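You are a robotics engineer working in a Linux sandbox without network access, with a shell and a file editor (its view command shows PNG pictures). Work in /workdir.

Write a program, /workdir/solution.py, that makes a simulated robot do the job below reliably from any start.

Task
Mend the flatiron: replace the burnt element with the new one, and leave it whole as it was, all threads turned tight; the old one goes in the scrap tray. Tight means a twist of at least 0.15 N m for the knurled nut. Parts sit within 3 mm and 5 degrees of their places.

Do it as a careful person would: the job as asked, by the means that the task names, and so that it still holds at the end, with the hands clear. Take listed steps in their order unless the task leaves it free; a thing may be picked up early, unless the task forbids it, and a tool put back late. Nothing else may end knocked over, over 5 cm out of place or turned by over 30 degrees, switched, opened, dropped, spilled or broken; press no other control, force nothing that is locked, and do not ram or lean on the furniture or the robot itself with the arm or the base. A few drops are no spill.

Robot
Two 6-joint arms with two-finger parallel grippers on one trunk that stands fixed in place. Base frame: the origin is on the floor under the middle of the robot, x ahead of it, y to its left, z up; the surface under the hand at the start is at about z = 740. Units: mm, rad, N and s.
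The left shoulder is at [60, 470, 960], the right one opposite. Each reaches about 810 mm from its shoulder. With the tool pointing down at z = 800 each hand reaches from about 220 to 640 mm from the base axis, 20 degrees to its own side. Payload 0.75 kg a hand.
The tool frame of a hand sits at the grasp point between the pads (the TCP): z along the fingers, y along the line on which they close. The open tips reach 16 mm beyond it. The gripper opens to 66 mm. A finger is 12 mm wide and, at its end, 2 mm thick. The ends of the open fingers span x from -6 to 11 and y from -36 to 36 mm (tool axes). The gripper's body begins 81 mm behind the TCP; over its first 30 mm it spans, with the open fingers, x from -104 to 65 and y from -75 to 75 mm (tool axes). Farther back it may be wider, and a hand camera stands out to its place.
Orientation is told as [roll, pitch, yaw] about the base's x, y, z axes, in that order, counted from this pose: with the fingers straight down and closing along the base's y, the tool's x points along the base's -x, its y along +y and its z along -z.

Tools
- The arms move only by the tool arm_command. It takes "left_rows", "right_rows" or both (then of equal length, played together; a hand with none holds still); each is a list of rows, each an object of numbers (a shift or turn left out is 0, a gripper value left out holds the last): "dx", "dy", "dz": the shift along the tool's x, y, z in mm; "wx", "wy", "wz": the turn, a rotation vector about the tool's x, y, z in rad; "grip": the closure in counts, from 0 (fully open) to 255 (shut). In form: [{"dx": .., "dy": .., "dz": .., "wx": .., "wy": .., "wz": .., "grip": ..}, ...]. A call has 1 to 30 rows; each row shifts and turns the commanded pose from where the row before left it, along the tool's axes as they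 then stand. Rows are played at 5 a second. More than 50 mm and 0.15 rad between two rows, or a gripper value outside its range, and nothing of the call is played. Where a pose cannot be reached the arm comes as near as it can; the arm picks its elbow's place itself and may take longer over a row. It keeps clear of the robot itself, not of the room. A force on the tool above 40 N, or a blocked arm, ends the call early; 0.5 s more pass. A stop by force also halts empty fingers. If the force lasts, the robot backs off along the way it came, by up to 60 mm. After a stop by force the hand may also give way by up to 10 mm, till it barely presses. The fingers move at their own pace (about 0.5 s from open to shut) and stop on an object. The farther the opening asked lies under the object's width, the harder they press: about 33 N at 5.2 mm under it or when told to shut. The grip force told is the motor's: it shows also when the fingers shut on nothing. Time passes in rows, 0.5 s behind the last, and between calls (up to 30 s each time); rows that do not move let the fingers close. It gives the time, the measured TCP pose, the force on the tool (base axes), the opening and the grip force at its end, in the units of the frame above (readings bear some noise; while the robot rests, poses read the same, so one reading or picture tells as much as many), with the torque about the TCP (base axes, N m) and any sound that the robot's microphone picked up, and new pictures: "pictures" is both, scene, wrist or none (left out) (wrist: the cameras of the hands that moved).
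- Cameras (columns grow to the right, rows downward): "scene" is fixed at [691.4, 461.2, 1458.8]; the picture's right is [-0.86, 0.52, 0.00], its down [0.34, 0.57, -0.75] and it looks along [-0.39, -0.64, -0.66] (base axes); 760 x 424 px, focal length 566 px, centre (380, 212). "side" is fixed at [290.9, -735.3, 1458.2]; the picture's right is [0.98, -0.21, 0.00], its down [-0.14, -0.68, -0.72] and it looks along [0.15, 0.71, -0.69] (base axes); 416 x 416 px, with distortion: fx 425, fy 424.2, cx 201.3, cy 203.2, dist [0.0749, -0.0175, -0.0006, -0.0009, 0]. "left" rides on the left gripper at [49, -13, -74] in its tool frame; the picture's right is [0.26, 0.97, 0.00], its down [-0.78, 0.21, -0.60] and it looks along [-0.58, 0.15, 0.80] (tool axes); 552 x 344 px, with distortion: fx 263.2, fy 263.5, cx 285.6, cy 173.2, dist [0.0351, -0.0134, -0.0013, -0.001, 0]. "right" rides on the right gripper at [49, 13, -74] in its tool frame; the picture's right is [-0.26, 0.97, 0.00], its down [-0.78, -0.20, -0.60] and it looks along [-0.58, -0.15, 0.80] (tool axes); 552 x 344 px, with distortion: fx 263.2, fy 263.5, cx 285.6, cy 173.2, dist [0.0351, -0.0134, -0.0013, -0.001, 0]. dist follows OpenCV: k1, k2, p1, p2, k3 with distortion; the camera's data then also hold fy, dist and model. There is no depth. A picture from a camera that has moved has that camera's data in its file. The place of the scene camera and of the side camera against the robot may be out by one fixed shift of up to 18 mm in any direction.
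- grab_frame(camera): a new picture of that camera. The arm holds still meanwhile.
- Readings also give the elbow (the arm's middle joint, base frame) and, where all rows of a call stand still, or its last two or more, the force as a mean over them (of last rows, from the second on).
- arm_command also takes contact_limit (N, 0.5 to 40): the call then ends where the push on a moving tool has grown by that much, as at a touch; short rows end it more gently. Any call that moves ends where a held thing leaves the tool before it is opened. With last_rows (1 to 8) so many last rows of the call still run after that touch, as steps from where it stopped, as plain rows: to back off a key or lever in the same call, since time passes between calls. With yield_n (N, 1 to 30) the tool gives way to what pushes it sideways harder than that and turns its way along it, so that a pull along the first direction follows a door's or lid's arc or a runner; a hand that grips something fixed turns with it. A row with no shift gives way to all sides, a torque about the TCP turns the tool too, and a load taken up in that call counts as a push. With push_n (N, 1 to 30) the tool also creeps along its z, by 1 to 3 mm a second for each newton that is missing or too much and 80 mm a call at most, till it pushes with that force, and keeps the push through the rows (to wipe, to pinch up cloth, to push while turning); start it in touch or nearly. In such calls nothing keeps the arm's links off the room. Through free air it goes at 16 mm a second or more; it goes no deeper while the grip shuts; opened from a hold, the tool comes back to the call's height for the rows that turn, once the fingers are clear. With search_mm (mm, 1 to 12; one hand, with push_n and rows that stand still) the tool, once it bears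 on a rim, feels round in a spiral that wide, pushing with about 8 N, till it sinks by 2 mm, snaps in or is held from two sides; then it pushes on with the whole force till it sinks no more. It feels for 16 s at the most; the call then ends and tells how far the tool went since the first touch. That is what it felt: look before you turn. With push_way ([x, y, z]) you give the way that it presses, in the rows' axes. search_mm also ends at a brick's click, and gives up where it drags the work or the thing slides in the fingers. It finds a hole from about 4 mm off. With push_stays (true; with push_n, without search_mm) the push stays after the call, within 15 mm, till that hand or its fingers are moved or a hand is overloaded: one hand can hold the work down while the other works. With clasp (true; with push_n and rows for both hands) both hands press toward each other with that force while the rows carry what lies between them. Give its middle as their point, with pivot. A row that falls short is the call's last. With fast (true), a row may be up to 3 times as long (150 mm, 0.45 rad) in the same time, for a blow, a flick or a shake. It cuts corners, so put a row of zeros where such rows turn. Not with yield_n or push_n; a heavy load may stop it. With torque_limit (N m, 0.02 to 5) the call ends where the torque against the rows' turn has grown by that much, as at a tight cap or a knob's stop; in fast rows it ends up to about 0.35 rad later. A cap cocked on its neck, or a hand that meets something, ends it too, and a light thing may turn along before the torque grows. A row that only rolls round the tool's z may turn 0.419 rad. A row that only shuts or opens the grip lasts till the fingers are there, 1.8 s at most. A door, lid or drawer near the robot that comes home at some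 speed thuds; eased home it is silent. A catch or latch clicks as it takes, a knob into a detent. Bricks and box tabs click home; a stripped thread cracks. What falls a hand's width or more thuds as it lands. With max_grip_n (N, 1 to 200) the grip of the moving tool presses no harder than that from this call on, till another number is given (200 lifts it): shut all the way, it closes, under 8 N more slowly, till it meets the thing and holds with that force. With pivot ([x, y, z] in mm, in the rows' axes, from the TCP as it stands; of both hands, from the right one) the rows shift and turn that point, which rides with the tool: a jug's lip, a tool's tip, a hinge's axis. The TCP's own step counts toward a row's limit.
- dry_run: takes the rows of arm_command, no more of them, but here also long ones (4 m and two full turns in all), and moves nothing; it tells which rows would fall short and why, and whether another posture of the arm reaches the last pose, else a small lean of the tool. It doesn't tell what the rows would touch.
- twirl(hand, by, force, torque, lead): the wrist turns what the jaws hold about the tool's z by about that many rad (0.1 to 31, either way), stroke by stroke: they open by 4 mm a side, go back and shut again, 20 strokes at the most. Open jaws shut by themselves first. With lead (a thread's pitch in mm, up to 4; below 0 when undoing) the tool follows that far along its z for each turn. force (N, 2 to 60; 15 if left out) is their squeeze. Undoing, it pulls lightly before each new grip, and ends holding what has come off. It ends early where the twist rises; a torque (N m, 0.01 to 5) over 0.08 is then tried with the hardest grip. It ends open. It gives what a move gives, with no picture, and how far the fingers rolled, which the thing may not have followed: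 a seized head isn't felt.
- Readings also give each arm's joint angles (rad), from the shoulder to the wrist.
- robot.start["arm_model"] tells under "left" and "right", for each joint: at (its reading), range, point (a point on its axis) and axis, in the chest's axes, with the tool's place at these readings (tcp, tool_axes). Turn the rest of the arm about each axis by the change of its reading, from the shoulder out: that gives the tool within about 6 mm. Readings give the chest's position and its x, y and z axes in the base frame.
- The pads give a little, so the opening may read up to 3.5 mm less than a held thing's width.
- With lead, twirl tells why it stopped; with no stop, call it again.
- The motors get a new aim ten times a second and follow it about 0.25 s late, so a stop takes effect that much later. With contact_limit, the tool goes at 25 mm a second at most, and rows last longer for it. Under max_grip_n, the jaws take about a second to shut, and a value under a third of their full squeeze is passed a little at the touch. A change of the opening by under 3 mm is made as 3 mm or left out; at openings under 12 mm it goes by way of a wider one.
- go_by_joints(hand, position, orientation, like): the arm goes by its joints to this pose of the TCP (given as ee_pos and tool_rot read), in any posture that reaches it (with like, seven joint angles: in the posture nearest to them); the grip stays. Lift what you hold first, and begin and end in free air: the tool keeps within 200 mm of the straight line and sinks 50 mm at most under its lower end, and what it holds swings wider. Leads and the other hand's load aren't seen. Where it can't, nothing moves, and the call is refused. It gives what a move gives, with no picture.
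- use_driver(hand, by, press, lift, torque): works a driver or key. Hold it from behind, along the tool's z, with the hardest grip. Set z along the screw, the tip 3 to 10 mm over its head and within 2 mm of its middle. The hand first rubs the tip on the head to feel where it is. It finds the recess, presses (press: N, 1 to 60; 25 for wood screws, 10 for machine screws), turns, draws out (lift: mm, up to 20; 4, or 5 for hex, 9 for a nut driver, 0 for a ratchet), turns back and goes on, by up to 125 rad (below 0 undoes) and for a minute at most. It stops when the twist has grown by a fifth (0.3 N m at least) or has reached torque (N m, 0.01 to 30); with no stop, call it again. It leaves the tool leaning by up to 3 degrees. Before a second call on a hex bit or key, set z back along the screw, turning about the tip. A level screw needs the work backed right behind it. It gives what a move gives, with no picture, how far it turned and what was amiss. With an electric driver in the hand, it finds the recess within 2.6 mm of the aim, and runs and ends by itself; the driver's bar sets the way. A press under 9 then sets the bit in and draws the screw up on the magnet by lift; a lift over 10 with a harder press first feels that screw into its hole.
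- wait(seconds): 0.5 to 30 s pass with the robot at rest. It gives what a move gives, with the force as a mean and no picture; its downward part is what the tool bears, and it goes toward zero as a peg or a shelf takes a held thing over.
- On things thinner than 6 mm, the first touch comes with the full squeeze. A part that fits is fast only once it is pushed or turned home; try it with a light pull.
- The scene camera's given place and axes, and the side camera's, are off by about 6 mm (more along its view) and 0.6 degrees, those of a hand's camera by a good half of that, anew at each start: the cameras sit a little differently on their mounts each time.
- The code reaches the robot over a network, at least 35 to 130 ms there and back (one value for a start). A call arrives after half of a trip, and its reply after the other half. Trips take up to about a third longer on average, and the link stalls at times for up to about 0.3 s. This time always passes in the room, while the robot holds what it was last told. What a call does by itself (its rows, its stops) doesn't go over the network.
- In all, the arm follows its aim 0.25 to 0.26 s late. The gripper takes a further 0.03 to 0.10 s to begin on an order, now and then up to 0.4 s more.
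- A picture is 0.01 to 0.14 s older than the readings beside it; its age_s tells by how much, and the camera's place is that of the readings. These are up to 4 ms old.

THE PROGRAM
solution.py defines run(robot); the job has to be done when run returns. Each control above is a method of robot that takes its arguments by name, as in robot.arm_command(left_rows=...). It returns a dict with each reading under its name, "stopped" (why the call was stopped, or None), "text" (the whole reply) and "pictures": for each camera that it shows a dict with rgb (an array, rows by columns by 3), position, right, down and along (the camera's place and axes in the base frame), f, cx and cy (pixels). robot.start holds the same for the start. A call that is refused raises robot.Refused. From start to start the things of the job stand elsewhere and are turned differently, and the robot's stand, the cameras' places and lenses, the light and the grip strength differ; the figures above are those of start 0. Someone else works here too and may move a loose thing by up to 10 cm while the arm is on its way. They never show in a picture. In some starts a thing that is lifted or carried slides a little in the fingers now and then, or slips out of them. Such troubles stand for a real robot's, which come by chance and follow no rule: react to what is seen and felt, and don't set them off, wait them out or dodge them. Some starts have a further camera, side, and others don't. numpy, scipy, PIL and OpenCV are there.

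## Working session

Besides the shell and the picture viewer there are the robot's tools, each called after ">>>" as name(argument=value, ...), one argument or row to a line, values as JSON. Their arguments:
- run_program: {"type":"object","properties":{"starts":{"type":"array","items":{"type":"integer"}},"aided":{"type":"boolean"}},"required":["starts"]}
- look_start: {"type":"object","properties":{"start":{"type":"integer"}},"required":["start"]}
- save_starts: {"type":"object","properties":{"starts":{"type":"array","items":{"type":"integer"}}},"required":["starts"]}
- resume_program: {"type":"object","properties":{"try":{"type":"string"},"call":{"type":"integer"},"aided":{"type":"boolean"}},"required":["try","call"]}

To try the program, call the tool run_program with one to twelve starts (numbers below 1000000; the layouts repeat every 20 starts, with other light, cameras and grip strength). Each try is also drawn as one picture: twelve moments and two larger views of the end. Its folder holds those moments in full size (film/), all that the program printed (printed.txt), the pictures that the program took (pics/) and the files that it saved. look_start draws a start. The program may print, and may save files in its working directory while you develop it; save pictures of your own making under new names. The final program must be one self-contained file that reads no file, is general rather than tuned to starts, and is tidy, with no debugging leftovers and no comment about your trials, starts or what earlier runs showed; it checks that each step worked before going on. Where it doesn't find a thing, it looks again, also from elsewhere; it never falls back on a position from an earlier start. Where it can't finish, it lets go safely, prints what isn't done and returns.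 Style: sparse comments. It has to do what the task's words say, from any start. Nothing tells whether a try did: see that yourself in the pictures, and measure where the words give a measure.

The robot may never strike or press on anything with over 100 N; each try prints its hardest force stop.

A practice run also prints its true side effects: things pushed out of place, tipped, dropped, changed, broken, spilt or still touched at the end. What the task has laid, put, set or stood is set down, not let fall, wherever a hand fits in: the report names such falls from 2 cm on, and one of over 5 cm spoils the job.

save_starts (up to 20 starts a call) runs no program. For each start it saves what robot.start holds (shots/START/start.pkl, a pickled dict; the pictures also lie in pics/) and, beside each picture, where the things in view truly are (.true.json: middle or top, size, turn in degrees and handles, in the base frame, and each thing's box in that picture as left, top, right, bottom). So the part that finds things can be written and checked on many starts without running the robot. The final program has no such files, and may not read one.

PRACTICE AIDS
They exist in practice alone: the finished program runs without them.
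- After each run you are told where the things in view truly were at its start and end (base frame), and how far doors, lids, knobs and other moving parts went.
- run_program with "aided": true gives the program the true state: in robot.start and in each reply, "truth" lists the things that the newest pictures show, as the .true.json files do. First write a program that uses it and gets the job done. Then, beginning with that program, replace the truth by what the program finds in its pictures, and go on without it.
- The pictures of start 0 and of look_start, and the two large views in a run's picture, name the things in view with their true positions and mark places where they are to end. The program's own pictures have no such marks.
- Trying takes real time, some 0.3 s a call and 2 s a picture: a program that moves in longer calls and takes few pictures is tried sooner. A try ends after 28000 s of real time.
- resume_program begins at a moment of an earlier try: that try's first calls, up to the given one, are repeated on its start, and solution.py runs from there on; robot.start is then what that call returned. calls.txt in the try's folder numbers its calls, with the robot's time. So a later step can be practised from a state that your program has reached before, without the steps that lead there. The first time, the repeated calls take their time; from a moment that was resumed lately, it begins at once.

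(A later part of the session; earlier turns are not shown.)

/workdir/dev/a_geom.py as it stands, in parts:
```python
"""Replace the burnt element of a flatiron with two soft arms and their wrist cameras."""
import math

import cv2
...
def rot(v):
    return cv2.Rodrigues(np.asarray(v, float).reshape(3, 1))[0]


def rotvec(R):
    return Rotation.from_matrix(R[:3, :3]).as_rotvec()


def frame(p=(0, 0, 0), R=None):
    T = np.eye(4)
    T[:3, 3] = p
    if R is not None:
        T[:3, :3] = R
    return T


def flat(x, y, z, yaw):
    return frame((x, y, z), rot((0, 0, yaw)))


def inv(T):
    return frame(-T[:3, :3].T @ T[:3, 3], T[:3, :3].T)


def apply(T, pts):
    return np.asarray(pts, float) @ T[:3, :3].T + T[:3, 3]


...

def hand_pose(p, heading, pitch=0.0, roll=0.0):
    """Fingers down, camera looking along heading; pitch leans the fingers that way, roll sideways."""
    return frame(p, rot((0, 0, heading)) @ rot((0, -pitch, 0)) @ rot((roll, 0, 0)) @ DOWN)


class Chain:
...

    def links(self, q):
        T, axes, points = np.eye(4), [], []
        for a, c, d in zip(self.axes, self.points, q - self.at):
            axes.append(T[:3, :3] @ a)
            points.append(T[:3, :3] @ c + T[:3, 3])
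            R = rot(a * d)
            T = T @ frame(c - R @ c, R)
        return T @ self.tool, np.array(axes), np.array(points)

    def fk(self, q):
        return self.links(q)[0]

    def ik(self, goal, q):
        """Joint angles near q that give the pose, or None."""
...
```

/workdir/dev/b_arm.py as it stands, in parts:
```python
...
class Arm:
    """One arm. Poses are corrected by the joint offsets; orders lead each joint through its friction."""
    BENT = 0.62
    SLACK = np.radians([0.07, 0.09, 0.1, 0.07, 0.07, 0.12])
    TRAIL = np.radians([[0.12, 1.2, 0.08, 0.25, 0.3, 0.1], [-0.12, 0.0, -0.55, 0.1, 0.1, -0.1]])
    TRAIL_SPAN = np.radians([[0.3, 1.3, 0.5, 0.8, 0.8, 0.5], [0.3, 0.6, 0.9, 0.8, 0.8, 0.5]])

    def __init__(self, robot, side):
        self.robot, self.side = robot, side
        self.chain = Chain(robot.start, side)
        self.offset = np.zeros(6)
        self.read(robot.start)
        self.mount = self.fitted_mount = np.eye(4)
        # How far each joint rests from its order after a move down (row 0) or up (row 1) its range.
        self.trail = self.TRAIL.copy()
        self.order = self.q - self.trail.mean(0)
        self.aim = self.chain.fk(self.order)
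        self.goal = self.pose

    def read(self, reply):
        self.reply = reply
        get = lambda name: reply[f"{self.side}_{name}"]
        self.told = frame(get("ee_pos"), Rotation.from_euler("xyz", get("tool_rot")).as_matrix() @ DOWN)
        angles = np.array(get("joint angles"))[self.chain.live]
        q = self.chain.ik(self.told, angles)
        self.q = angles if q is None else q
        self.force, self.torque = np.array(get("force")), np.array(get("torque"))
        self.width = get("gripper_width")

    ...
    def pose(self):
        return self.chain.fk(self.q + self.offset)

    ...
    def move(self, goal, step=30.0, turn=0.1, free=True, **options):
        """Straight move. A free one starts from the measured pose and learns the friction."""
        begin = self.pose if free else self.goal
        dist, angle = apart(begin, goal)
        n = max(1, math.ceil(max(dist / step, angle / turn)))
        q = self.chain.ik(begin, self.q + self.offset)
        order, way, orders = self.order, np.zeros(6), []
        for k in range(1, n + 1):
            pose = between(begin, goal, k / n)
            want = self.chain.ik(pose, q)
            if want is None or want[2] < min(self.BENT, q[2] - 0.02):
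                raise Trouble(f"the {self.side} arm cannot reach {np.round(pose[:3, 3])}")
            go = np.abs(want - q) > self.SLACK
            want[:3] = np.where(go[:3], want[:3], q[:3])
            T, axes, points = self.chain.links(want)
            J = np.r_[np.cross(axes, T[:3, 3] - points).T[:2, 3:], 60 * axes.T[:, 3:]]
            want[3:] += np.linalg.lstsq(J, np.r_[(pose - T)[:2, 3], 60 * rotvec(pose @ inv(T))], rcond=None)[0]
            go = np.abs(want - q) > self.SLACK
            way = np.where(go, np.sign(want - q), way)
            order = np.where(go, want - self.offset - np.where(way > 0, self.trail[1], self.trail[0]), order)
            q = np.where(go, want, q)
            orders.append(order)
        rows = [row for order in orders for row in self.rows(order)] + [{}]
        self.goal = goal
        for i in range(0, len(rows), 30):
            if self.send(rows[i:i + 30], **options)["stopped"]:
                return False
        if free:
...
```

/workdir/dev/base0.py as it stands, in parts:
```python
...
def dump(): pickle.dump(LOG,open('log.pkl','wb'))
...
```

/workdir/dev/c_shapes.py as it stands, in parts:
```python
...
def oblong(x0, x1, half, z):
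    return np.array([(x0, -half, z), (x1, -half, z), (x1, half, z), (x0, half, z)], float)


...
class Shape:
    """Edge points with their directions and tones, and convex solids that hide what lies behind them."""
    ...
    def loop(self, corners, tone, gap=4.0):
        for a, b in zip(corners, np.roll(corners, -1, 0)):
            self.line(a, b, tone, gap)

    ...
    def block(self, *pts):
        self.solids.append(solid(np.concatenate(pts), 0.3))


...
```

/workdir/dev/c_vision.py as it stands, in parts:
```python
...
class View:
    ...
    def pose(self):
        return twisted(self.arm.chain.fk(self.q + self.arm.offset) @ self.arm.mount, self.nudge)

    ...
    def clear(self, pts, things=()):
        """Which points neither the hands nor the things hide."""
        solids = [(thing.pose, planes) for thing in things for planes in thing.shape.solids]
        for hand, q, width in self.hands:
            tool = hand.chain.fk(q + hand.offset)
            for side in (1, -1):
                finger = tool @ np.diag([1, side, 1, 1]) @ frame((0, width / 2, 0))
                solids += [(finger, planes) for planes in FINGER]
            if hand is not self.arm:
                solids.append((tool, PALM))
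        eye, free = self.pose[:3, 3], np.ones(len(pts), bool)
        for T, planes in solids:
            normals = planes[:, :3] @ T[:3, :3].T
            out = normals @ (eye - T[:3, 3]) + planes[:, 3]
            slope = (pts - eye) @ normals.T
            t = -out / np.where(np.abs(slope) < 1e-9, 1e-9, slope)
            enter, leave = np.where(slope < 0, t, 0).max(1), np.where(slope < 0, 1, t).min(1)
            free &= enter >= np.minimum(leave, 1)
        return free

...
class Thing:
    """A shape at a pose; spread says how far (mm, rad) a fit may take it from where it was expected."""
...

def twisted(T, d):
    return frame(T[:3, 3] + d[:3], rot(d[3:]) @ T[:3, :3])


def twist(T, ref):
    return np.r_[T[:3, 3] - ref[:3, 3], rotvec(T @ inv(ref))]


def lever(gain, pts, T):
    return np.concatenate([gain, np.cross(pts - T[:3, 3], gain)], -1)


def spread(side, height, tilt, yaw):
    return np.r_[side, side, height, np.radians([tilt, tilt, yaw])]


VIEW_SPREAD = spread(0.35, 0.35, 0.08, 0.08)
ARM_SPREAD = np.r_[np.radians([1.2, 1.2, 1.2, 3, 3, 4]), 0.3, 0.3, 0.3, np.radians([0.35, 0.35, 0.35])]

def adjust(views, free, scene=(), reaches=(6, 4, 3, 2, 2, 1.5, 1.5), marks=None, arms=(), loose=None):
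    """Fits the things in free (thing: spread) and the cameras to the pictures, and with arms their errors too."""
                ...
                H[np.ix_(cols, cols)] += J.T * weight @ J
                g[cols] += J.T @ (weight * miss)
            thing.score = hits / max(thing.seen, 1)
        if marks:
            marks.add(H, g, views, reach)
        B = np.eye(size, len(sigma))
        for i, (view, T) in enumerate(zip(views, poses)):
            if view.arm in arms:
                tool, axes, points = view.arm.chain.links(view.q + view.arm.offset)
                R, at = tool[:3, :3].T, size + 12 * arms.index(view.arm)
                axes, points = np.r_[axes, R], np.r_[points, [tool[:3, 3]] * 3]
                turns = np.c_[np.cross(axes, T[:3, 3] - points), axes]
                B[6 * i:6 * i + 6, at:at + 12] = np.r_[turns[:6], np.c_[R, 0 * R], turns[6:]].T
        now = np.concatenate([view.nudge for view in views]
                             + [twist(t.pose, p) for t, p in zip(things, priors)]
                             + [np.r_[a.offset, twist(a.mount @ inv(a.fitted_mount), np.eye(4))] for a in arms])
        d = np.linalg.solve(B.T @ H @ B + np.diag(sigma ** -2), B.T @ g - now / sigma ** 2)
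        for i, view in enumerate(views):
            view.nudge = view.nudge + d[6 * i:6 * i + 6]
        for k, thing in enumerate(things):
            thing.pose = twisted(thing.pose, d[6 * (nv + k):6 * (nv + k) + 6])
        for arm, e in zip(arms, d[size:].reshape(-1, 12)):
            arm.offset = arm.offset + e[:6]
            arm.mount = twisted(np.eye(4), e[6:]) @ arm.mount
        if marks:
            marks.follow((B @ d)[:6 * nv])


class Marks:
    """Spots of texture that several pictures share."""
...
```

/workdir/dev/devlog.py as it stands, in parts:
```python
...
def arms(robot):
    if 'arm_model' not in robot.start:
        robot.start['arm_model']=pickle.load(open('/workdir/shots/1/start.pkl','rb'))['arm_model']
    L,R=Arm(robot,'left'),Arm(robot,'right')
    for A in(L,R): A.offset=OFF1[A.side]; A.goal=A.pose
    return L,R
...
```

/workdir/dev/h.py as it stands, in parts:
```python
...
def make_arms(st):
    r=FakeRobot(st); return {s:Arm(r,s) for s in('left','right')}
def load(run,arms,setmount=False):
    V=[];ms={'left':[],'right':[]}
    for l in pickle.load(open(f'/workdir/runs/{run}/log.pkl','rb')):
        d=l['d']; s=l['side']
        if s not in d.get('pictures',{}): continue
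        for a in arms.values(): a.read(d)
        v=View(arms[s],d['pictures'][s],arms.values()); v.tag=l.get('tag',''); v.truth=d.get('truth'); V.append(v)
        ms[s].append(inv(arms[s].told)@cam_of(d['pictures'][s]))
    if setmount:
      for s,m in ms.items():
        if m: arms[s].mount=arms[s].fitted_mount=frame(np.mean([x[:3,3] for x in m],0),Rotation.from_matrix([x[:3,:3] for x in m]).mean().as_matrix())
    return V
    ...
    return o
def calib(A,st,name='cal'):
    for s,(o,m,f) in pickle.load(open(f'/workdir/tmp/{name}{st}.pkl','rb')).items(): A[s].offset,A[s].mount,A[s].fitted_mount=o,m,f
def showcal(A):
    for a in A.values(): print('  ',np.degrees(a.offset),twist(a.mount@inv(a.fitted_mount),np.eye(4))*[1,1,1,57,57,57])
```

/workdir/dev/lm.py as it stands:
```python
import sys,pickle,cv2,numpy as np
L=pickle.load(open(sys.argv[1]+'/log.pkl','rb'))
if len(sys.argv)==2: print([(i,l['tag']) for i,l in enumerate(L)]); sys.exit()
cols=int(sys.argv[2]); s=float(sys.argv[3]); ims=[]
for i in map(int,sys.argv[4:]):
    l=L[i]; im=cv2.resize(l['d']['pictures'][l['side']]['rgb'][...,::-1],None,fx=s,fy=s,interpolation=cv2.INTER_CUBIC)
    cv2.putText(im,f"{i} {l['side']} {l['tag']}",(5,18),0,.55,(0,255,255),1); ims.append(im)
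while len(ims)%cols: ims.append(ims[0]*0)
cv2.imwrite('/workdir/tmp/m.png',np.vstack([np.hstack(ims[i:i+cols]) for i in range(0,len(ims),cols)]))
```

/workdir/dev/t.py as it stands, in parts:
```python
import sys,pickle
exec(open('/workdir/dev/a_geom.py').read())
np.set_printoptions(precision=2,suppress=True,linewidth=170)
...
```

```bash
cd /workdir && cat tmp/p.py tmp/p2.py dev/e7.py dev/e8.py dev/e9.py dev/fing.py; cat shots/1/*.true.json | head -c 3000; ls shots/1 shots/1/pics; ls runs/014_start1 runs/014_start1/film; python3 dev/lm.py runs/014_start1; python3 dev/lm.py runs/013_start1; python3 dev/lm.py runs/012_start1; python3 dev/lm.py runs/011_start1
```

```text
exec(open('/workdir/dev/h.py').read())
B=Shape(); B.loop(oblong(-310,310,145,0),WARM,8)
B.block(box((180,306),(-125,125),(1,22))); B.block(box((-310,-102),(-105,-15),(9,13))); B.block(box((-63,155),(-114,-6),(1,42))); B.block(box((-30,78),(-70,-50),(1,94)))
st=int(sys.argv[1])
A=make_arms(st); V=load(f'003_start{st}',A); calib(A,st)
M=Marks(V); adjust(V,{},reaches=(4,3,2,1.5,1.5),marks=M)
b=Thing('board',B,flat(413,0,753,-math.pi/2))
adjust(V,{b:spread(20,20,3,3)},reaches=(20,15,10,6,4,3,2,2,1.5,1.5))
loose={v:spread(3,3,.7,.7) for v in V}
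adjust(V,{b:spread(20,20,3,3)},reaches=(3,2,2,1.5,1.5,1.5,1.5),marks=M,loose=loose); print(b.pose[:3,3],np.degrees(rotvec(b.pose@inv(flat(0,0,0,-math.pi/2)))),b.score,M.error)
G=flat(420,0,752,-math.pi/2)@inv(b.pose)
pickle.dump([(v.arm.side,v.q,G@v.pose,v.arm.fitted_mount,int((M.view==i).sum())) for i,v in enumerate(V)],open(f'tmp/true{st}.pkl','wb'))
exec(open('/workdir/dev/h.py').read())
from scipy.optimize import least_squares
for st in(1,22):
  A=make_arms(st); D=pickle.load(open(f'tmp/true{st}.pkl','rb'))
  for s in A:
    ch=A[s].chain; d=[x for x in D if x[0]==s and x[4]>70]
    taus=[];dirs=[];last=d[0][1]
    for x in d:
        T,ax,pt=ch.links(x[1]); ms=[(0.8,(pt[1]+pt[2])/2,1),(0.9,(pt[2]+pt[4])/2,2),(0.9,T[:3,3]-T[:3,2]*120,5)]
        taus.append(np.array([sum(m*np.cross((c-pt[j])/1000,[0,0,-9.81])@ax[j] for m,c,k in ms if k>=j) for j in range(6)]))
    def res(y,mode):
        out=[]
        for x,tau in zip(d,taus):
            q=x[1]+y[:6]
            if 'c' in mode: q=q+y[12:18]*tau
            if 'g' in mode: q=q+y[24:30]*(x[1]-[.7,.4,1.4,0,1.4,0])
            T,ax,pt=ch.links(q)
            if 'l' in mode: T=shifted(T,unit(pt[2]-pt[1])*y[30]+unit(pt[4]-pt[2])*y[31]+T[:3,2]*0)
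            if 'b' in mode: T=shifted(T,y[18:21])
            if 'r' in mode: T=frame(pt[1])@frame(R=rot(y[21:24]))@frame(-pt[1])@T
            C=T@twisted(np.eye(4),y[6:12])@x[3]
            out.append(twist(x[2]@frame((0,0,150)),C@frame((0,0,150)))*[1,1,1,200,200,200])
        return np.array(out)
    w=np.r_[[3]*6,[.05]*3,[50]*3,[10]*6,[.02]*3,[10]*3,[5]*6,.03,.03]
    for mode in('','c','b','l','g','br','cb','cbrlg'):
        r=least_squares(lambda y:np.r_[res(y,mode).ravel(),y*w],np.zeros(32),method='lm',max_nfev=150); y=r.x
        print(st,s,mode.ljust(6),res(y,mode).std(0),res(y,mode).mean(0)[:3],'off',np.degrees(y[:6]),'cam',y[6:9],*[f'{k} {v}' for k,v in dict(c=np.degrees(y[12:18]),b=y[18:21],r=np.degrees(y[21:24]),g=np.degrees(y[24:30]),l=y[30:]).items() if k in mode])
import time
def nutoff(A,p,h,park):
    G=lambda z: hand_pose([p[0],p[1],z],h)@frame([-1,0,0])
    A.grip(29); A.move(G(870)); show(A); 
    for z in (835,825,819,815.5): A.move(G(z)); show(A)
    def mine(d): return min(truth(d,'knurled nut'),key=lambda n:abs(n[0][1]-p[1]))
    S=1.35
    A.send(A.roll(S/2)); show(A,'rolled')
    A.grip(0); show(A,'grip')
    d=A.send(A.roll(-S,.35)); show(A,'first'); say(mine(d))
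    for i in range(16):
        rows=[]; t=time.time()
        for k in range(3):
            rows+=[jaws(28)]+A.roll(S,.35)+[jaws(17)]+A.roll(-S,.35)
        d=A.send(rows); show(A,i); say('   ',mine(d),time.time()-t)
        if d['stopped']: return False
        if i>=9:
            A.send([jaws(28)]+A.roll(S/2)+[jaws(14)]); T=A.pose; A.goal=T
            A.move(raised(T,10),step=5,free=False); show(A,'pull'); say('   ',mine(A.reply))
            if A.pose[2,3]-T[2,3]>6: break
            A.grip(28); A.move(G(820)); A.move(G(817)); show(A,'back'); A.send(A.roll(-S/2))
    else: return False
    A.move(raised(T,30),step=10); show(A,'lift'); say(truth(A.reply,'knurled nut'))
    if A.width<15 or A.pose[2,3]-T[2,3]<24: return False
    P=lambda z:hand_pose([park[0],park[1],z],h)
    A.move(P(850)); A.move(P(800)); A.move(P(785)); show(A); snap(A,'nut')
    A.move(P(771),step=5,free=False); show(A); say(truth(A.reply,'knurled nut'))
    A.grip(36); A.move(P(900)); return True
def run(robot):
    L,R=arms(robot); h=math.pi/2
    L.move(hand_pose([400,200,950],-h)); show(L)
    R.move(hand_pose([350,-150,950],h)); show(R)
    if not nutoff(R,(352.3,-102.7),h,(292,-140)): return
    R.move(hand_pose([350,-260,950],h))
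    if not nutoff(L,(352.5,54),-h,(292,100)): return
    C=lambda z,x=352.4,y=-26: hand_pose([x,y,z],-h)@frame([-2,0,0])
    L.grip(45); L.move(C(900)); snap(L,'cover above'); L.settle(C(860)); L.move(C(845)); show(L); snap(L,'cover open')
    L.grip(0); show(L,'cover grip'); snap(L,'cover grip')
    for z in (855,870,890,920): L.move(C(z),step=8); show(L); say(truth(L.reply,'iron cover'))
    snap(L,'cover up'); say(L.reply['truth'])
def look(A,p,h,d=140,pitch=0.0,tag=''):
    T=hand_pose([0,0,0],h,pitch); c=np.array([49,-13*(1 if A.side=='left' else -1),-74]); w=unit([-.45,.15*(1 if A.side=='left' else -1),.88])
    T[:3,3]=np.array(p)-T[:3,:3]@(c+w*d)
    try: A.move(T); snap(A,tag)
    except Trouble as e: say(tag,e)
def run(robot):
    L,R=arms(robot); h=math.pi/2
    R.grip(66)
    R.move(hand_pose([360,-200,880],h,0.5)); snap(R,'obs cover')
    R.move(hand_pose([360,-190,840],h,0.7)); snap(R,'obs cover')
    R.move(hand_pose([360,-260,900],h,0.5))
    L.move(hand_pose([380,60,960],-h)); show(L); say(truth(L.reply,'iron cover'))
    L.move(hand_pose([380,0,980],-h,0.9)); show(L); say(truth(L.reply,'iron cover'))
    R.move(hand_pose([360,-200,860],h,0.8)); snap(R,'under')
    R.move(hand_pose([360,-150,850],h,0.95)); snap(R,'under')
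    R.move(hand_pose([360,-260,900],h,0.5))
    L.move(hand_pose([380,60,960],-h)); show(L); say(truth(L.reply,'iron cover'))
    P=lambda z: hand_pose([487,190,z],-h)
    L.move(P(930)); L.move(P(860)); L.move(P(845)); show(L)
    for z in range(840,824,-3):
        L.move(P(z),free=False); show(L); say(truth(L.reply,'iron cover'))
        if L.force[2]>5: break
    L.grip(66); L.move(P(950)); snap(L,'cover parked'); L.move(hand_pose([380,260,980],-h))
    for p,hh,d,pi in [((352,-35,770),h,220,0),((352,-35,770),h,170,-.2),((352,-70,770),h,150,-.2),((352,20,770),h,150,-.2),((352,-35,770),0.8,190,0),((352,-35,770),0,190,0),((352,-35,770),0,190,-.3),((352,-35,770),0.3,200,.3),((352,-35,770),2.4,190,0),((352,-35,770),h,200,.4)]:
        look(R,p,hh,d,pi,'plate')
    R.move(hand_pose([350,-280,980],h))
    for p,hh,d,pi in [((352,-35,770),-h,220,0),((352,20,770),-h,150,-.2),((352,-35,770),-.8,190,0),((352,-35,770),-h,200,.4)]:
        look(L,p,hh,d,pi,'plate')
    say(L.reply['truth'])
    robot.grab_frame(camera='scene')
def down(A,P,z0,z1,name):
    for z in np.arange(z0,z1,-3):
        A.move(P(z),free=False); show(A); say(truth(A.reply,name))
        if A.pose[2,3]-z>5.5: break
def run(robot):
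    L,R=arms(robot); h=math.pi/2
    P=lambda z: hand_pose([484,-58,z],h,.25)@frame([-3,0,0])
    R.grip(40); R.move(P(860)); snap(R,'plate parked'); R.grip(66)
    for p,hh,d,pi in [((352,-35,765),h,220,0),((352,-70,765),h,150,-.2),((352,20,765),h,150,-.1),((352,-35,765),0.8,190,0),((352,-35,765),0.3,200,.3),((480,-60,760),h,220,.3),((480,-60,760),.7,220,.2)]:
        look(R,p,hh,d,pi,'burnt')
    G=lambda z: hand_pose([351.5,14.5,z],1.0,.1)@frame([-3,0,0])
    R.move(G(870)); R.grip(40); R.settle(G(815)); R.move(G(798)); R.move(G(788)); show(R); snap(R,'burnt open')
    R.grip(0); show(R,'burnt grip'); snap(R,'burnt grip')
    for z in (796,810,830,850): R.move(G(z),step=8); show(R); say(truth(R.reply,'burnt element'),truth(R.reply,'sole plate'))
    snap(R,'burnt up')
    P=lambda z: hand_pose([412.5-48,-243,z],1.0+h,.1)@frame([-3,0,0])
    R.move(P(850)); R.move(P(800)); R.move(P(792)); show(R); down(R,P,789,765,'burnt element')
    R.grip(40); R.move(P(860)); R.grip(66); snap(R,'in tray')
    for p,hh,d,pi in [((412,-243,760),h,220,0),((412,-243,760),0.5,220,0),((352,-35,765),h,220,0),((352,-95,790),h,110,-.1),((352,-100,790),0.8,100,.3),((352,-100,800),h,100,.7),((352,-35,765),0.8,190,0),((352,-35,765),0.3,200,.3)]:
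        look(R,p,hh,d,pi,'sole')
    R.move(hand_pose([350,-280,950],h,.3))
    for p,hh,d,pi in [((352,-35,770),-h,220,0.1),((352,54,790),-h,110,0),((352,206,770),-h,200,0),((352,206,770),-.8,170,0),((352,206,770),0,190,0),((352,206,770),-h,200,.4),((487,180,790),-h,220,0.1),((487,180,790),-.6,220,0.1)]:
        look(L,p,hh,d,pi,'new')
    G=lambda z: hand_pose([353,255,z],-h,.15)@frame([-3,0,0])
    L.move(G(900)); L.grip(40); L.move(G(850)); snap(L,'new above'); L.settle(G(815)); L.move(G(798)); L.move(G(788)); show(L); snap(L,'new open')
    L.grip(0); show(L,'new grip'); snap(L,'new grip')
    for z in (796,810,850): L.move(G(z),step=8); show(L); say(truth(L.reply,'new element'))
    snap(L,'new up')
    P=lambda z: hand_pose([352,15,z],-h,.15)@frame([-3,0,0])
    L.move(P(850)); L.settle(P(843)); show(L); say(truth(L.reply,'new element'),truth(L.reply,'sole plate')); snap(L,'new hover')
    for p,hh,d,pi in [((352,-70,800),h,170,0.3),((352,-90,800),.7,150,0.4)]:
        look(R,p,hh,d,pi,'obs new')
from fit import *
out=[]
for run,offs in (('runs/003_start1',{'left':[-3.04,-0.1,-0.42],'right':[1.03,-2.83,3.98]}),('runs/003_start22',{'left':[-5.27,2.66,2.45],'right':[5.18,.89,-6.27]})):
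    V,obs,X,e=pickle.load(open(run+'/sfm.pkl','rb'))
    for sd in('left','right'):
        W=[v for v in V if v['side']==sd]; v=W[0]; d=v['d']
        im=np.median([w['c']['rgb'] for w in W],axis=0)
        im=(255*(im/255)**0.6).astype(np.uint8)[...,::-1]
        tp=np.array(d[sd+'_ee_pos']); tR=rpy(d[sd+'_tool_rot'])
        cs=np.array([rpy(w['d'][sd+'_tool_rot']).T@(w['p']-w['d'][sd+'_ee_pos']) for w in W]); c=cs.mean(0)
        cR=Rot.from_matrix([rpy(w['d'][sd+'_tool_rot']).T@w['R'] for w in W]).mean().as_matrix()
        np.set_printoptions(precision=4); print(sd,c,cs.std(0),cR.T.tolist())
        S=3; big=cv2.resize(im,None,fx=S,fy=S,interpolation=cv2.INTER_CUBIC)
        for off,col in((np.zeros(3),(0,0,255)),(np.array(offs[sd]),(0,255,0))):
            for P in [[x,y,16] for x in(-6,6) for y in(-33,33)]:
                q=cR.T@(np.array(P,float)-c-off)
                u=cv2.projectPoints(q[None],np.zeros(3),np.zeros(3),camK(v['c']),np.array(v['c']['dist']))[0].ravel()
                cv2.circle(big,(int(u[0]*S),int(u[1]*S)),2,col,-1)
        out.append(big[60*S:220*S,150*S:440*S])
cv2.imwrite('tmp/a.png',np.vstack([np.hstack(out[:2]),np.hstack(out[2:])]))
shots/1:
pics
start.pkl

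shots/1/pics:
000_left.json
000_left.png
000_left.true.json
000_right.json
000_right.png
000_right.true.json
000_scene.json
000_scene.png
000_scene.true.json
000_side.json
000_side.png
000_side.true.json
runs/014_start1:
calls.txt
film
film.png
log.pkl
log.txt
pics
printed.txt
solution.py

runs/014_start1/film:
00_384s.png
01_405s.png
02_405s.png
03_426s.png
04_450s.png
05_474s.png
06_474s.png
07_501s.png
08_528s.png
09_558s.png
10_558s.png
11_570s.png
[(0, 'plate parked'), (1, 'burnt'), (2, 'burnt'), (3, 'burnt'), (4, 'burnt'), (5, 'burnt'), (6, 'burnt'), (7, 'burnt'), (8, 'burnt open'), (9, 'burnt grip'), (10, 'burnt up'), (11, 'in tray'), (12, 'sole'), (13, 'sole'), (14, 'sole'), (15, 'sole'), (16, 'sole'), (17, 'sole'), (18, 'sole'), (19, 'sole'), (20, 'new'), (21, 'new'), (22, 'new'), (23, 'new'), (24, 'new'), (25, 'new'), (26, 'new'), (27, 'new'), (28, 'new above'), (29, 'new open'), (30, 'new grip'), (31, 'new up'), (32, 'new hover'), (33, 'obs new'), (34, 'obs new')]
[(0, 'plate above'), (1, 'plate open'), (2, 'plate grip'), (3, 'plate up'), (4, 'obs plate')]
[(0, 'obs cover'), (1, 'obs cover'), (2, 'under'), (3, 'under'), (4, 'cover parked'), (5, 'plate'), (6, 'plate'), (7, 'plate'), (8, 'plate'), (9, 'plate'), (10, 'plate'), (11, 'plate'), (12, 'plate'), (13, 'plate'), (14, 'plate'), (15, 'plate'), (16, 'plate'), (17, 'plate'), (18, 'plate')]
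[(0, 'nut'), (1, 'nut'), (2, 'cover above'), (3, 'cover open'), (4, 'cover grip'), (5, 'cover up')]cat: 'shots/1/*.true.json': No such file or directory
```

View /workdir/start0/pics/000_scene.png

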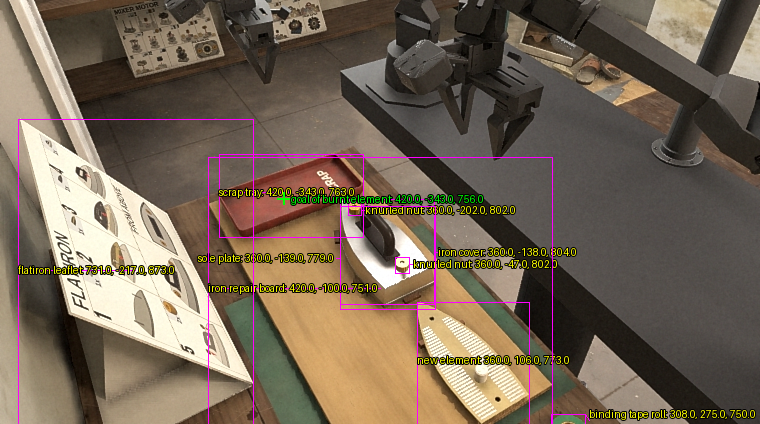

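```bash
cd /workdir && python3 dev/lm.py runs/014_start1 3 1.1 1 4 6 9 14 15 17 22 24 26 30 32 33 34 12 && cat shots/1/pics/000_scene.true.json | python3 -c "
import json,sys
for x in json.load(sys.stdin): print(x)"
```

```text
time_s
things
```

View /workdir/tmp/m.png

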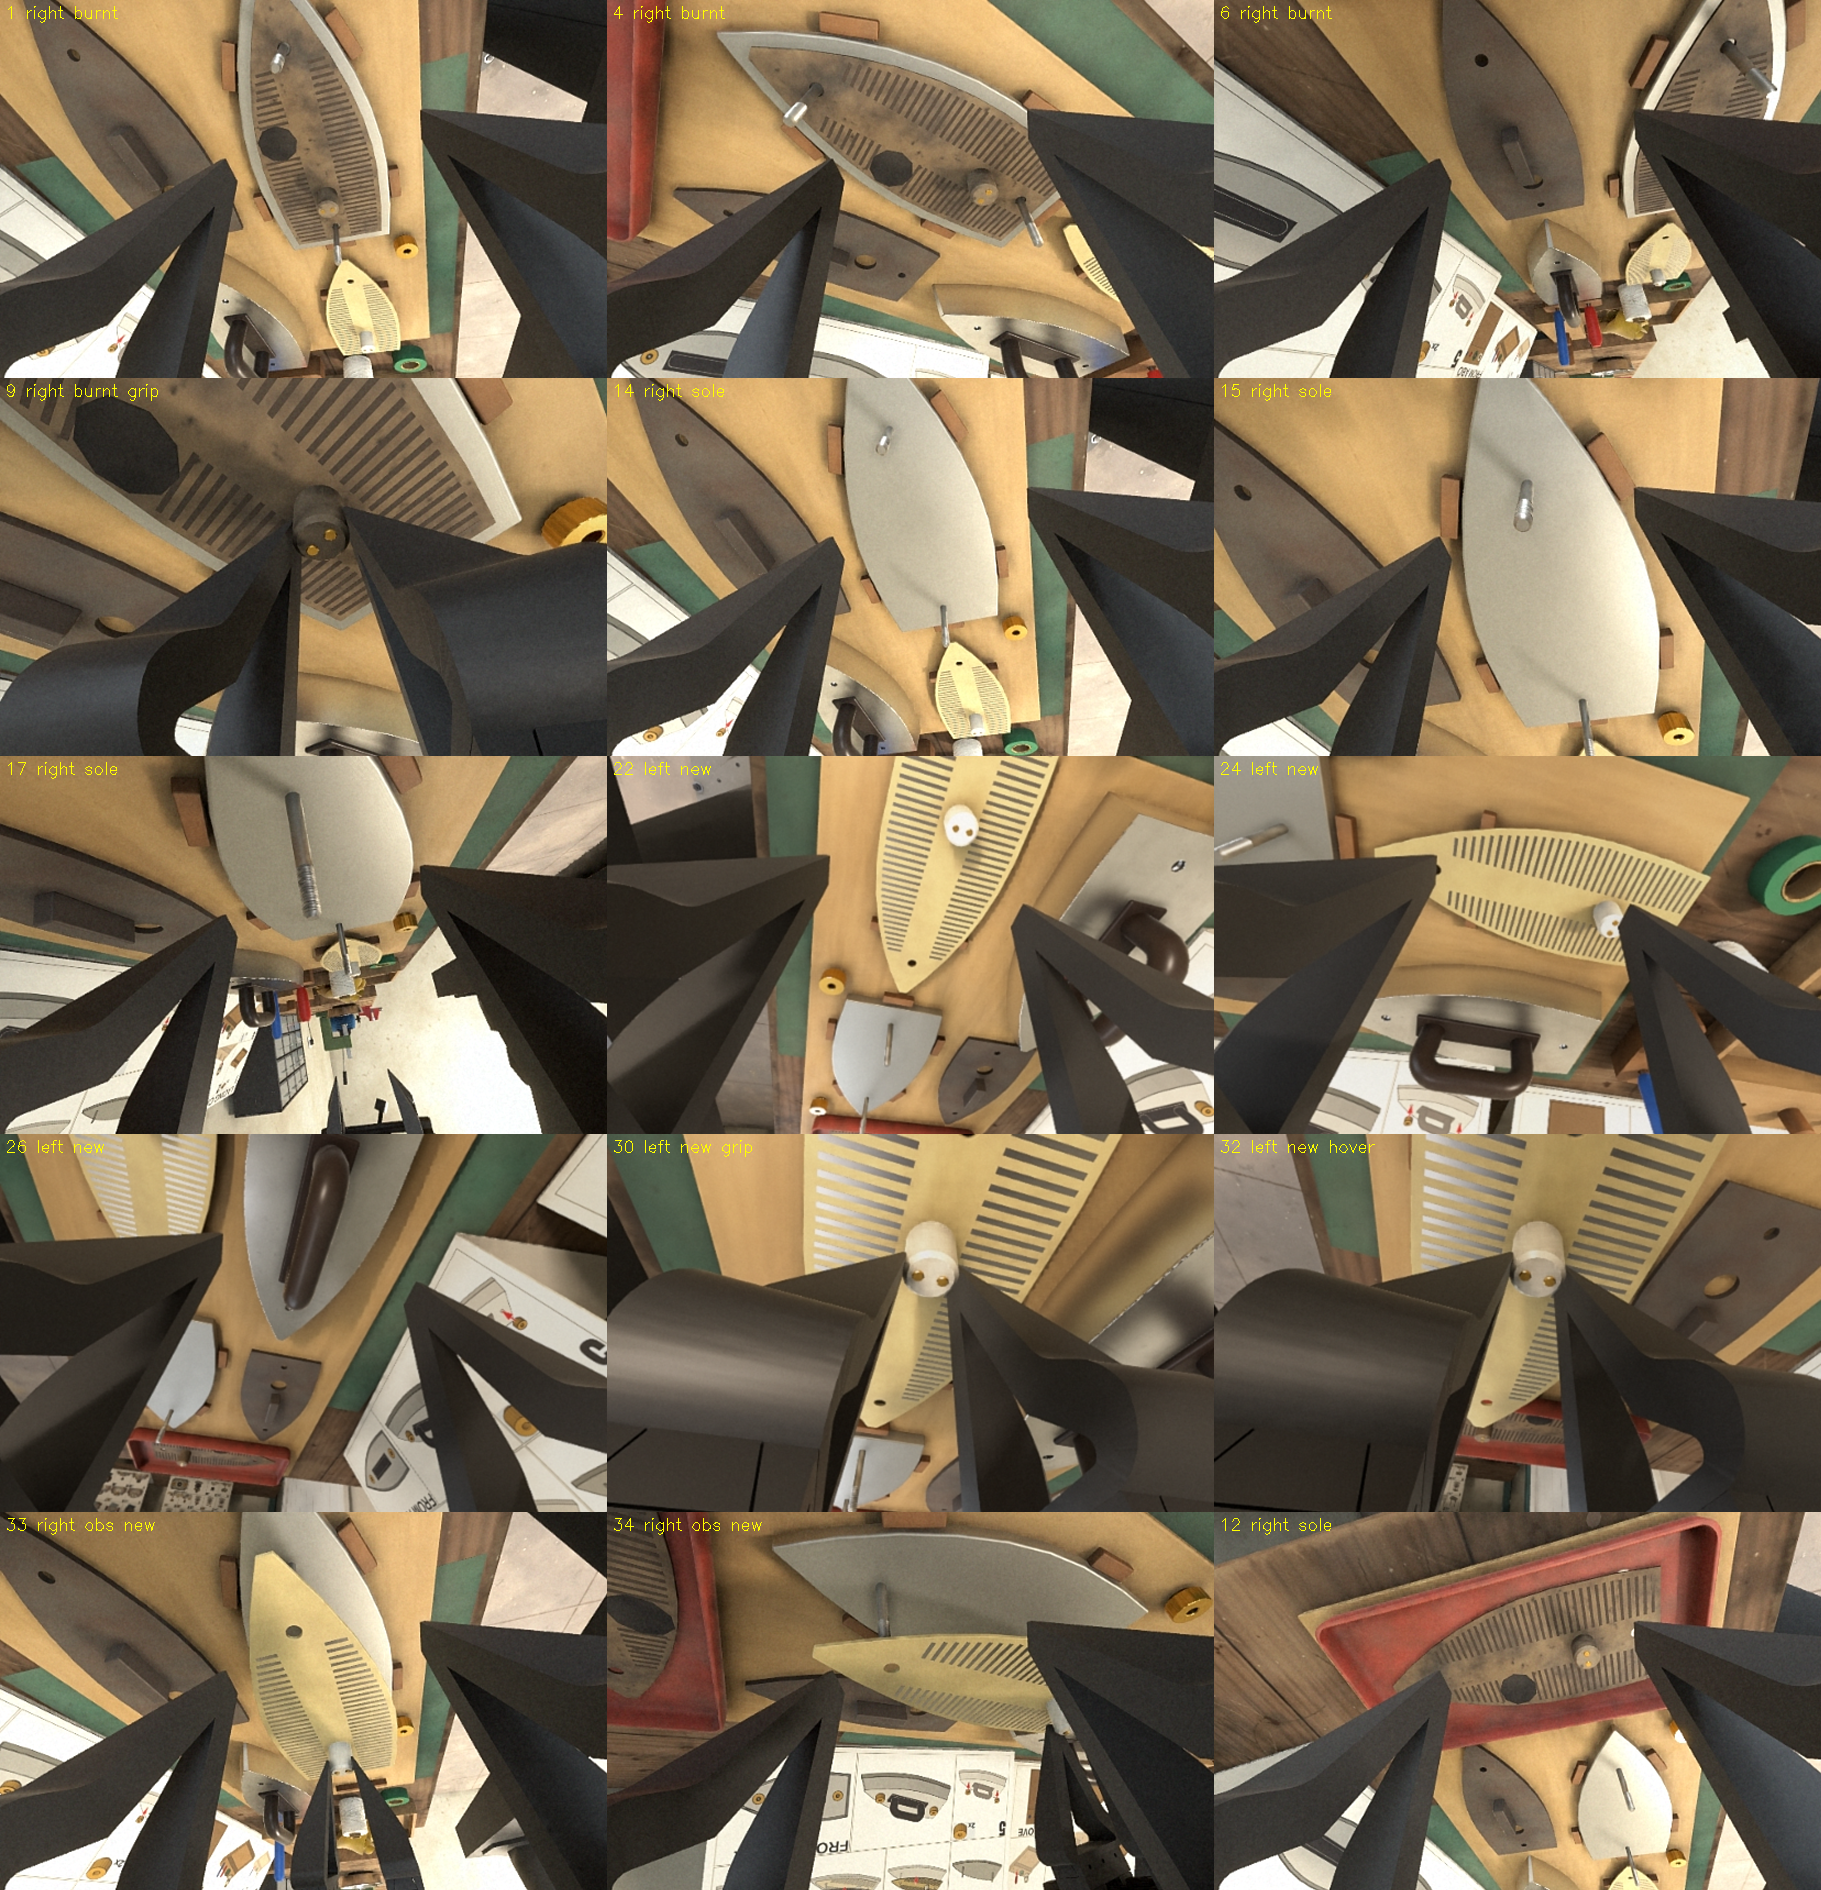

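```bash
cd /workdir && tail -n 8 runs/014_start1/log.txt; tail -n 12 runs/014_start1/calls.txt | cut -c1-150; python3 -c "
import pickle
L=pickle.load(open('runs/014_start1/log.pkl','rb'))
for x in L[33]['d']['truth']: print(x)
d=L[33]['d']; print(d['pictures']['right'].keys(), d['pictures']['right'].get('age_s'))
print(d['text'])
"
```

```text
 l t 551.2 p [353.85 251.51 797.37] e [ 0.85 -0.53  0.93] [-0.29 -0.32 -0.08] F [ 1.4  0.  -4.2] T [ 0.02 -0.12 -0.04] w 16.7 33.5  
[([359.0, 206.0, 779.0], -90.0, 0)]
 l t 552.5 p [352.83 252.99 811.07] e [-0.17  0.96  0.62] [0.2  0.   0.11] F [ 0.2  0.  -3.5] T [-0.01 -0.1  -0.01] w 16.7 32.7  
[([358.0, 208.0, 793.0], -90.0, 1)]
 l t 554.3 p [354.25 252.81 850.75] e [1.25 0.78 0.3 ] [ 0.23 -0.02  0.46] F [-0.2  0.5 -3.9] T [-0.04 -0.06  0.03] w 16.7 33.2  
[([359.0, 208.0, 832.0], -89.0, 1)]
 l t 562.9 p [352.5   11.37 843.02] e [ 0.5  -0.66 -0.43] [-0.03 -0.08  0.36] F [ 3.7 -6.1 -1.8] T [ 0.09  0.06 -0.02] w 16.7 33.2  
[([359.0, -34.0, 824.0], -90.0, 0)] [([359.0, -39.0, 779.0], -90.0, 0)]
280 555.1 s arm_command
281 557.7 s arm_command
282 558.7 s arm_command
283 559.8 s arm_command
284 560.9 s arm_command
285 561.9 s arm_command
286 562.9 s arm_command
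287 563.6 s arm_command
288 565.9 s arm_command
289 566.7 s arm_command
290 569.4 s arm_command
291 570.2 s arm_command
{'name': 'new element', 'centre': [359.0, -34.0, 824.0], 'size': [207.0, 90.0, 22.0], 'yaw': -90.0, 'tilt': 0, 'foot_top_z': [812.0, 836.0]}
{'name': 'pressure plate', 'centre': [491.0, -62.0, 762.0], 'size': [210.0, 92.0, 21.0], 'yaw': -89.0, 'tilt': 0, 'foot_top_z': [752.0, 773.0]}
{'name': 'iron cover', 'centre': [474.0, 202.0, 794.0], 'size': [230.0, 106.0, 83.0], 'yaw': -90.0, 'tilt': 0, 'foot_top_z': [752.0, 835.0]}
{'name': 'knurled nut', 'centre': [300.0, -142.0, 760.0], 'size': [22.0, 22.0, 16.0], 'yaw': -135.0, 'tilt': 0, 'foot_top_z': [752.0, 768.0]}
{'name': 'knurled nut', 'centre': [297.0, 98.0, 760.0], 'size': [22.0, 22.0, 16.0], 'yaw': 61.0, 'tilt': 0, 'foot_top_z': [752.0, 768.0]}
{'name': 'burnt element', 'centre': [424.0, -241.0, 767.0], 'size': [207.0, 90.0, 22.0], 'yaw': 0.0, 'tilt': 0, 'foot_top_z': [756.0, 778.0]}
{'name': 'scrap', 'top': [420.0, -243.0, 756.0], 'size': [119.0, 244.0], 'yaw': -90.0}
{'name': 'sole plate', 'centre': [359.0, -39.0, 779.0], 'size': [233.0, 108.0, 55.0], 'yaw': -90.0, 'tilt': 0, 'foot_top_z': [752.0, 807.0]}
{'name': 'iron repair board', 'centre': [420.0, 0.0, 751.0], 'size': [620.0, 290.0, 22.0], 'yaw': -90.0, 'tilt': 0, 'foot_top_z': [740.0, 762.0]}
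{'name': 'scrap tray', 'centre': [420.0, -243.0, 763.0], 'size': [125.0, 250.0, 22.0], 'yaw': -90.0, 'tilt': 0, 'foot_top_z': [752.0, 774.0]}
{'name': 'flatiron leaflet', 'centre': [713.0, 24.0, 873.0], 'size': [420.0, 193.0, 265.0], 'yaw': -84.0, 'tilt': 0, 'foot_top_z': [740.0, 1005.0]}
{'name': 'thread cop', 'centre': [390.0, 375.0, 775.0], 'size': [44.0, 44.0, 70.0], 'yaw': -90.0, 'tilt': 0, 'foot_top_z': [740.0, 810.0]}
{'name': 'binding tape roll', 'centre': [308.0, 375.0, 750.0], 'size': [50.0, 50.0, 20.0], 'yaw': -90.0, 'tilt': 0, 'foot_top_z': [740.0, 760.0]}
{'name': 'wedge pusher', 'centre': [472.0, 375.0, 791.0], 'size': [24.0, 24.0, 95.0], 'yaw': -90.0, 'tilt': 0, 'foot_top_z': [744.0, 839.0]}
{'name': 'tool stand', 'centre': [502.0, 375.0, 754.0], 'size': [46.0, 110.0, 28.0], 'yaw': -90.0, 'tilt': 0, 'foot_top_z': [740.0, 768.0]}
{'name': 'coil drift', 'centre': [532.0, 375.0, 803.0], 'size': [18.0, 18.0, 118.0], 'yaw': -90.0, 'tilt': 0, 'foot_top_z': [744.0, 862.0]}
dict_keys(['position', 'right', 'down', 'along', 'f', 'cx', 'cy', 'fy', 'dist', 'model', 'age_s', 'rgb']) 0.039
t: 566.7
left_ee_pos: [357.3, 9.8, 847.3]
left_tool_rot: [-0.023, -0.185, -1.567]
left_force: [3.2, -3.7, -2.5]
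left_mean force: [4.06, -5.16, -2.3]
left_torque: [0.05, 0.11, -0.01]
left_gripper_width: 16.7
left_grip_force: 32.8
left_joint angles: [0.951, 0.703, 0.0, 1.232, 0.143, 1.073, -0.679]
left_elbow: [199.1, 275.0, 1149.9]
right_ee_pos: [344.4, -111.0, 867.4]
right_tool_rot: [-0.026, -0.324, 1.504]
right_force: [-2.1, -2.3, 2.0]
right_mean force: [-2.44, -2.63, 1.35]
right_torque: [0.0, 0.12, 0.0]
right_gripper_width: 65.6
right_grip_force: 0.0
right_joint angles: [0.822, 0.333, 0.0, 1.827, 0.276, 0.728, -0.862]
right_elbow: [165.0, -357.0, 1223.9]
right joints allow a turn about the tool's z of: [3.84, -2.094]
chest position: [0.0, -0.1, 960.0]
chest axes: [[1.0, 0.0, 0.0], [0.0, 1.0, 0.0], [0.0, 0.0, 1.0]]
stops so far: 1, the hardest at 45 N
```

```bash
cd /workdir && python3 - <<'E'
import re
a=open('dev/a_geom.py').read()
a=a.replace("import math\n","import copy\nimport math\n")
a=a.replace('''def hand_pose(''','''def twisted(T, d):
    return frame(T[:3, 3] + d[:3], rot(d[3:]) @ T[:3, :3])


def twist(T, ref):
    return np.r_[T[:3, 3] - ref[:3, 3], rotvec(T @ inv(ref))]


def hand_pose(''')
a=a.replace('''    def links(self, q):''','''    def altered(self, offsets, shoulder):
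        """The same arm with its joints misread by the offsets and its shoulder shifted and turned."""
        other, pivot = copy.copy(self), frame(self.points[1])
        G = twisted(pivot, shoulder) @ inv(pivot)
        other.at, other.tool = self.at - offsets, G @ self.tool
        other.axes, other.points = self.axes @ G[:3, :3].T, apply(G, self.points)
        return other

    def links(self, q):''')
open('dev/a_geom.py','w').write(a)

b=open('dev/b_arm.py').read()
b=b.replace('''"""One arm. Poses are corrected by the joint offsets; orders lead each joint through its friction."""''','''"""One arm. Poses are corrected by its calibration; orders lead each joint through its friction."""''')
b=b.replace('''        self.offset = np.zeros(6)
        self.read(robot.start)
        self.mount = self.fitted_mount = np.eye(4)
''','''        self.read(robot.start)
        camera = robot.start["pictures"][side]
        axes = Rotation.from_matrix(np.array([camera[k] for k in ("right", "down", "along")]).T).as_matrix()
        self.told_mount = inv(self.told) @ frame(camera["position"], axes)
        self.expected = np.zeros(18)
        self.calibrate(self.expected)
''')
b=b.replace('''    def read(self, reply):''','''    def calibrate(self, errors):
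        """Errors of the six joints, of the shoulder's place and of the camera's mount."""
        self.errors = errors
        self.real = self.chain.altered(errors[:6], errors[6:12])
        self.mount = twisted(np.eye(4), errors[12:]) @ self.told_mount

    def read(self, reply):''')
b=b.replace("self.chain.fk(self.q + self.offset)","self.real.fk(self.q)")
b=b.replace("self.chain.ik(begin, self.q + self.offset)","self.real.ik(begin, self.q)")
b=b.replace("want = self.chain.ik(pose, q)","want = self.real.ik(pose, q)")
b=b.replace("self.chain.links(want)","self.real.links(want)")
b=b.replace("want - self.offset - ","want - ")
open('dev/b_arm.py','w').write(b)

c=open('dev/c_vision.py').read()
c=c.replace("twisted(self.arm.chain.fk(self.q + self.arm.offset) @ self.arm.mount, self.nudge)","twisted(self.arm.real.fk(self.q) @ self.arm.mount, self.nudge)")
c=c.replace("hand.chain.fk(q + hand.offset)","hand.real.fk(q)")
i=c.index("def twisted(T, d):"); j=c.index("def lever(")
c=c[:i]+c[j:]
c=c.replace("ARM_SPREAD = np.r_[np.radians([1.2, 1.2, 1.2, 3, 3, 4]), 0.3, 0.3, 0.3, np.radians([0.35, 0.35, 0.35])]",
"ARM_SPREAD = np.r_[np.radians([1.2, 1.2, 1.2, 3, 3, 4]), spread(5, 3, 0.5, 0.5), spread(0.3, 0.3, 0.35, 0.35)]")
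i=c.index("                tool, axes, points = view.arm.chain.links"); j=c.index("        now = np.concatenate")
c=c[:i]+'''                at = size + 18 * arms.index(view.arm)
                B[6 * i:6 * i + 6, at:at + 18] = view.arm.sway(view.q, T[:3, 3])
'''+c[j:]
c=c.replace("[np.r_[a.offset, twist(a.mount @ inv(a.fitted_mount), np.eye(4))] for a in arms]","[arm.errors - arm.expected for arm in arms]")
c=c.replace('''reshape(-1, 12)):
            arm.offset = arm.offset + e[:6]
            arm.mount = twisted(np.eye(4), e[6:]) @ arm.mount
''','''reshape(-1, 18)):
            arm.calibrate(arm.errors + e)
''')
open('dev/c_vision.py','w').write(c)
b=open('dev/b_arm.py').read()
b=b.replace('''    def read(self, reply):''','''    def sway(self, q, point):
        """How each of these errors shifts and turns a point that rides with the camera."""
        tool, axes, points = self.real.links(q)
        turns = lambda axes, at: np.c_[np.cross(axes, point - at), axes]
        base, hand = np.eye(3), tool[:3, :3].T
        return np.r_[turns(axes, points), np.c_[base, 0 * base], turns(base, points[1]),
                     np.c_[hand, 0 * hand], turns(hand, tool[:3, 3])].T

    def read(self, reply):''')
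open('dev/b_arm.py','w').write(b)

h=open('dev/h.py').read()
h=h.replace("arms[s].mount=arms[s].fitted_mount=frame(","arms[s].told_mount=frame(").replace("for x in m]).mean().as_matrix())","for x in m]).mean().as_matrix()); arms[s].calibrate(arms[s].errors)")
i=h.index("def calib(")
h=h[:i]+'''def calib(A,st,name='cal'):
    for s,(e,x,m) in pickle.load(open(f'/workdir/tmp/{name}{st}.pkl','rb')).items(): A[s].told_mount,A[s].expected=m,x; A[s].calibrate(e)
def savecal(A,st,name='cal'): pickle.dump({s:(a.errors,a.expected,a.told_mount) for s,a in A.items()},open(f'/workdir/tmp/{name}{st}.pkl','wb'))
def showcal(A):
    for a in A.values(): print('  ',a.errors*([57.3]*6+([1]*3+[57.3]*3)*2))
'''
open('dev/h.py','w').write(h)
E
cat > tmp/p.py <<'E'
exec(open('/workdir/dev/h.py').read())
B=Shape(); B.loop(oblong(-310,310,145,0),WARM,8)
B.block(box((180,306),(-125,125),(1,22))); B.block(box((-310,-102),(-105,-15),(9,13))); B.block(box((-63,155),(-114,-6),(1,42))); B.block(box((-30,78),(-70,-50),(1,94)))
st=int(sys.argv[1])
A=make_arms(st); V=load(f'003_start{st}',A,True); arms=list(A.values())
ARM_SPREAD[12:15]=4
M=Marks(V); adjust(V,{},reaches=(60,40,25,15,10,6,4,3,2,1.5,1.5),marks=M,arms=arms); showcal(A); print(M.error)
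b=Thing('board',B,flat(413,0,753,-math.pi/2))
adjust(V,{b:spread(20,20,3,3)},reaches=(20,15,10,6,4,3,2,2,1.5,1.5)); print(b.pose[:3,3],np.degrees(rotvec(b.pose@inv(flat(0,0,0,-math.pi/2)))),b.score)
G=flat(420,0,752,-math.pi/2)@inv(b.pose)
for a in arms:
    piv=frame(a.chain.points[1]); e=a.errors.copy(); e[6:12]=twist(G@twisted(piv,e[6:12]),piv); a.calibrate(e)
M.points=apply(G,M.points); b.pose=G@b.pose
adjust(V,{b:spread(.001,.001,.001,.001)},reaches=(3,2,2,1.5,1.5,1.5),marks=M,arms=arms); showcal(A); print(M.error,b.score)
print(np.array([v.nudge for v in V]).std(0)*[1,1,1,57,57,57])
savecal(A,st)
pickle.dump([(v.arm.side,v.q,v.pose,v.nudge) for i,v in enumerate(V)],open(f'tmp/true{st}.pkl','wb'))
E
(time python3 tmp/p.py 1 > tmp/f1 2>&1 &  python3 tmp/p.py 22 > tmp/f2 2>&1; wait); cat tmp/f1 tmp/f2
```

```text
   [ 0.86  0.05  0.62 -2.78  0.09  2.57 -1.45 -0.91 -0.38 -0.    0.03 -0.15 -2.84 -0.03 -0.93  0.01 -0.   -0.02]
   [-0.5   0.48 -0.05  1.2   2.7  -5.33  1.43  0.9   0.39  0.17 -0.03 -0.09  1.3  -2.69  4.32 -0.09  0.14 -0.04]
0.3579869642405136
[411.62   1.27 750.86] [-0.21 -0.01 -0.21] 0.9278436612660765
   [ 0.71  0.13  0.7  -2.81  0.1   2.58  5.14 -3.94  1.59  0.08 -0.16 -0.12 -3.18  0.09 -0.93  0.04  0.03 -0.02]
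   [-0.32  0.43  0.08  1.19  2.67 -5.33 11.19 -0.66 -0.98  0.41 -0.17 -0.06  0.91 -2.79  4.4  -0.12  0.19 -0.04]
0.34065925720778867 0.8979319546364243
[0.17 0.16 0.18 0.04 0.04 0.04]
   [-0.04 -0.46  0.07 -1.15  2.46  0.11 -0.49  1.49 -0.48  0.05  0.27  0.01 -5.35  2.34  2.06  0.14 -0.09 -0.  ]
   [-0.49 -0.02  0.29  3.52 -0.    3.68  0.5  -1.46  0.49  0.18 -0.27 -0.09  5.32  1.48 -5.86 -0.25  0.01  0.03]
0.31851255984273547
[414.76   5.61 755.05] [-0.21 -0.72  0.49] 0.9115863927248232
   [ 0.38 -0.34  0.13 -1.16  2.49  0.12 10.86 -2.08  1.89  0.15  0.74 -0.07 -5.69  2.49  2.1   0.17 -0.06 -0.  ]
   [-0.88  0.02  0.38  3.52  0.01  3.68  4.32 -3.33 -1.12  0.52  0.26 -0.15  4.98  1.41 -5.84 -0.27  0.04  0.03]
0.30708609183242097 0.8751476294921545
[0.17 0.15 0.18 0.03 0.04 0.04]
real	2m30.036s
user	2m29.259s
sys	0m1.448s
```

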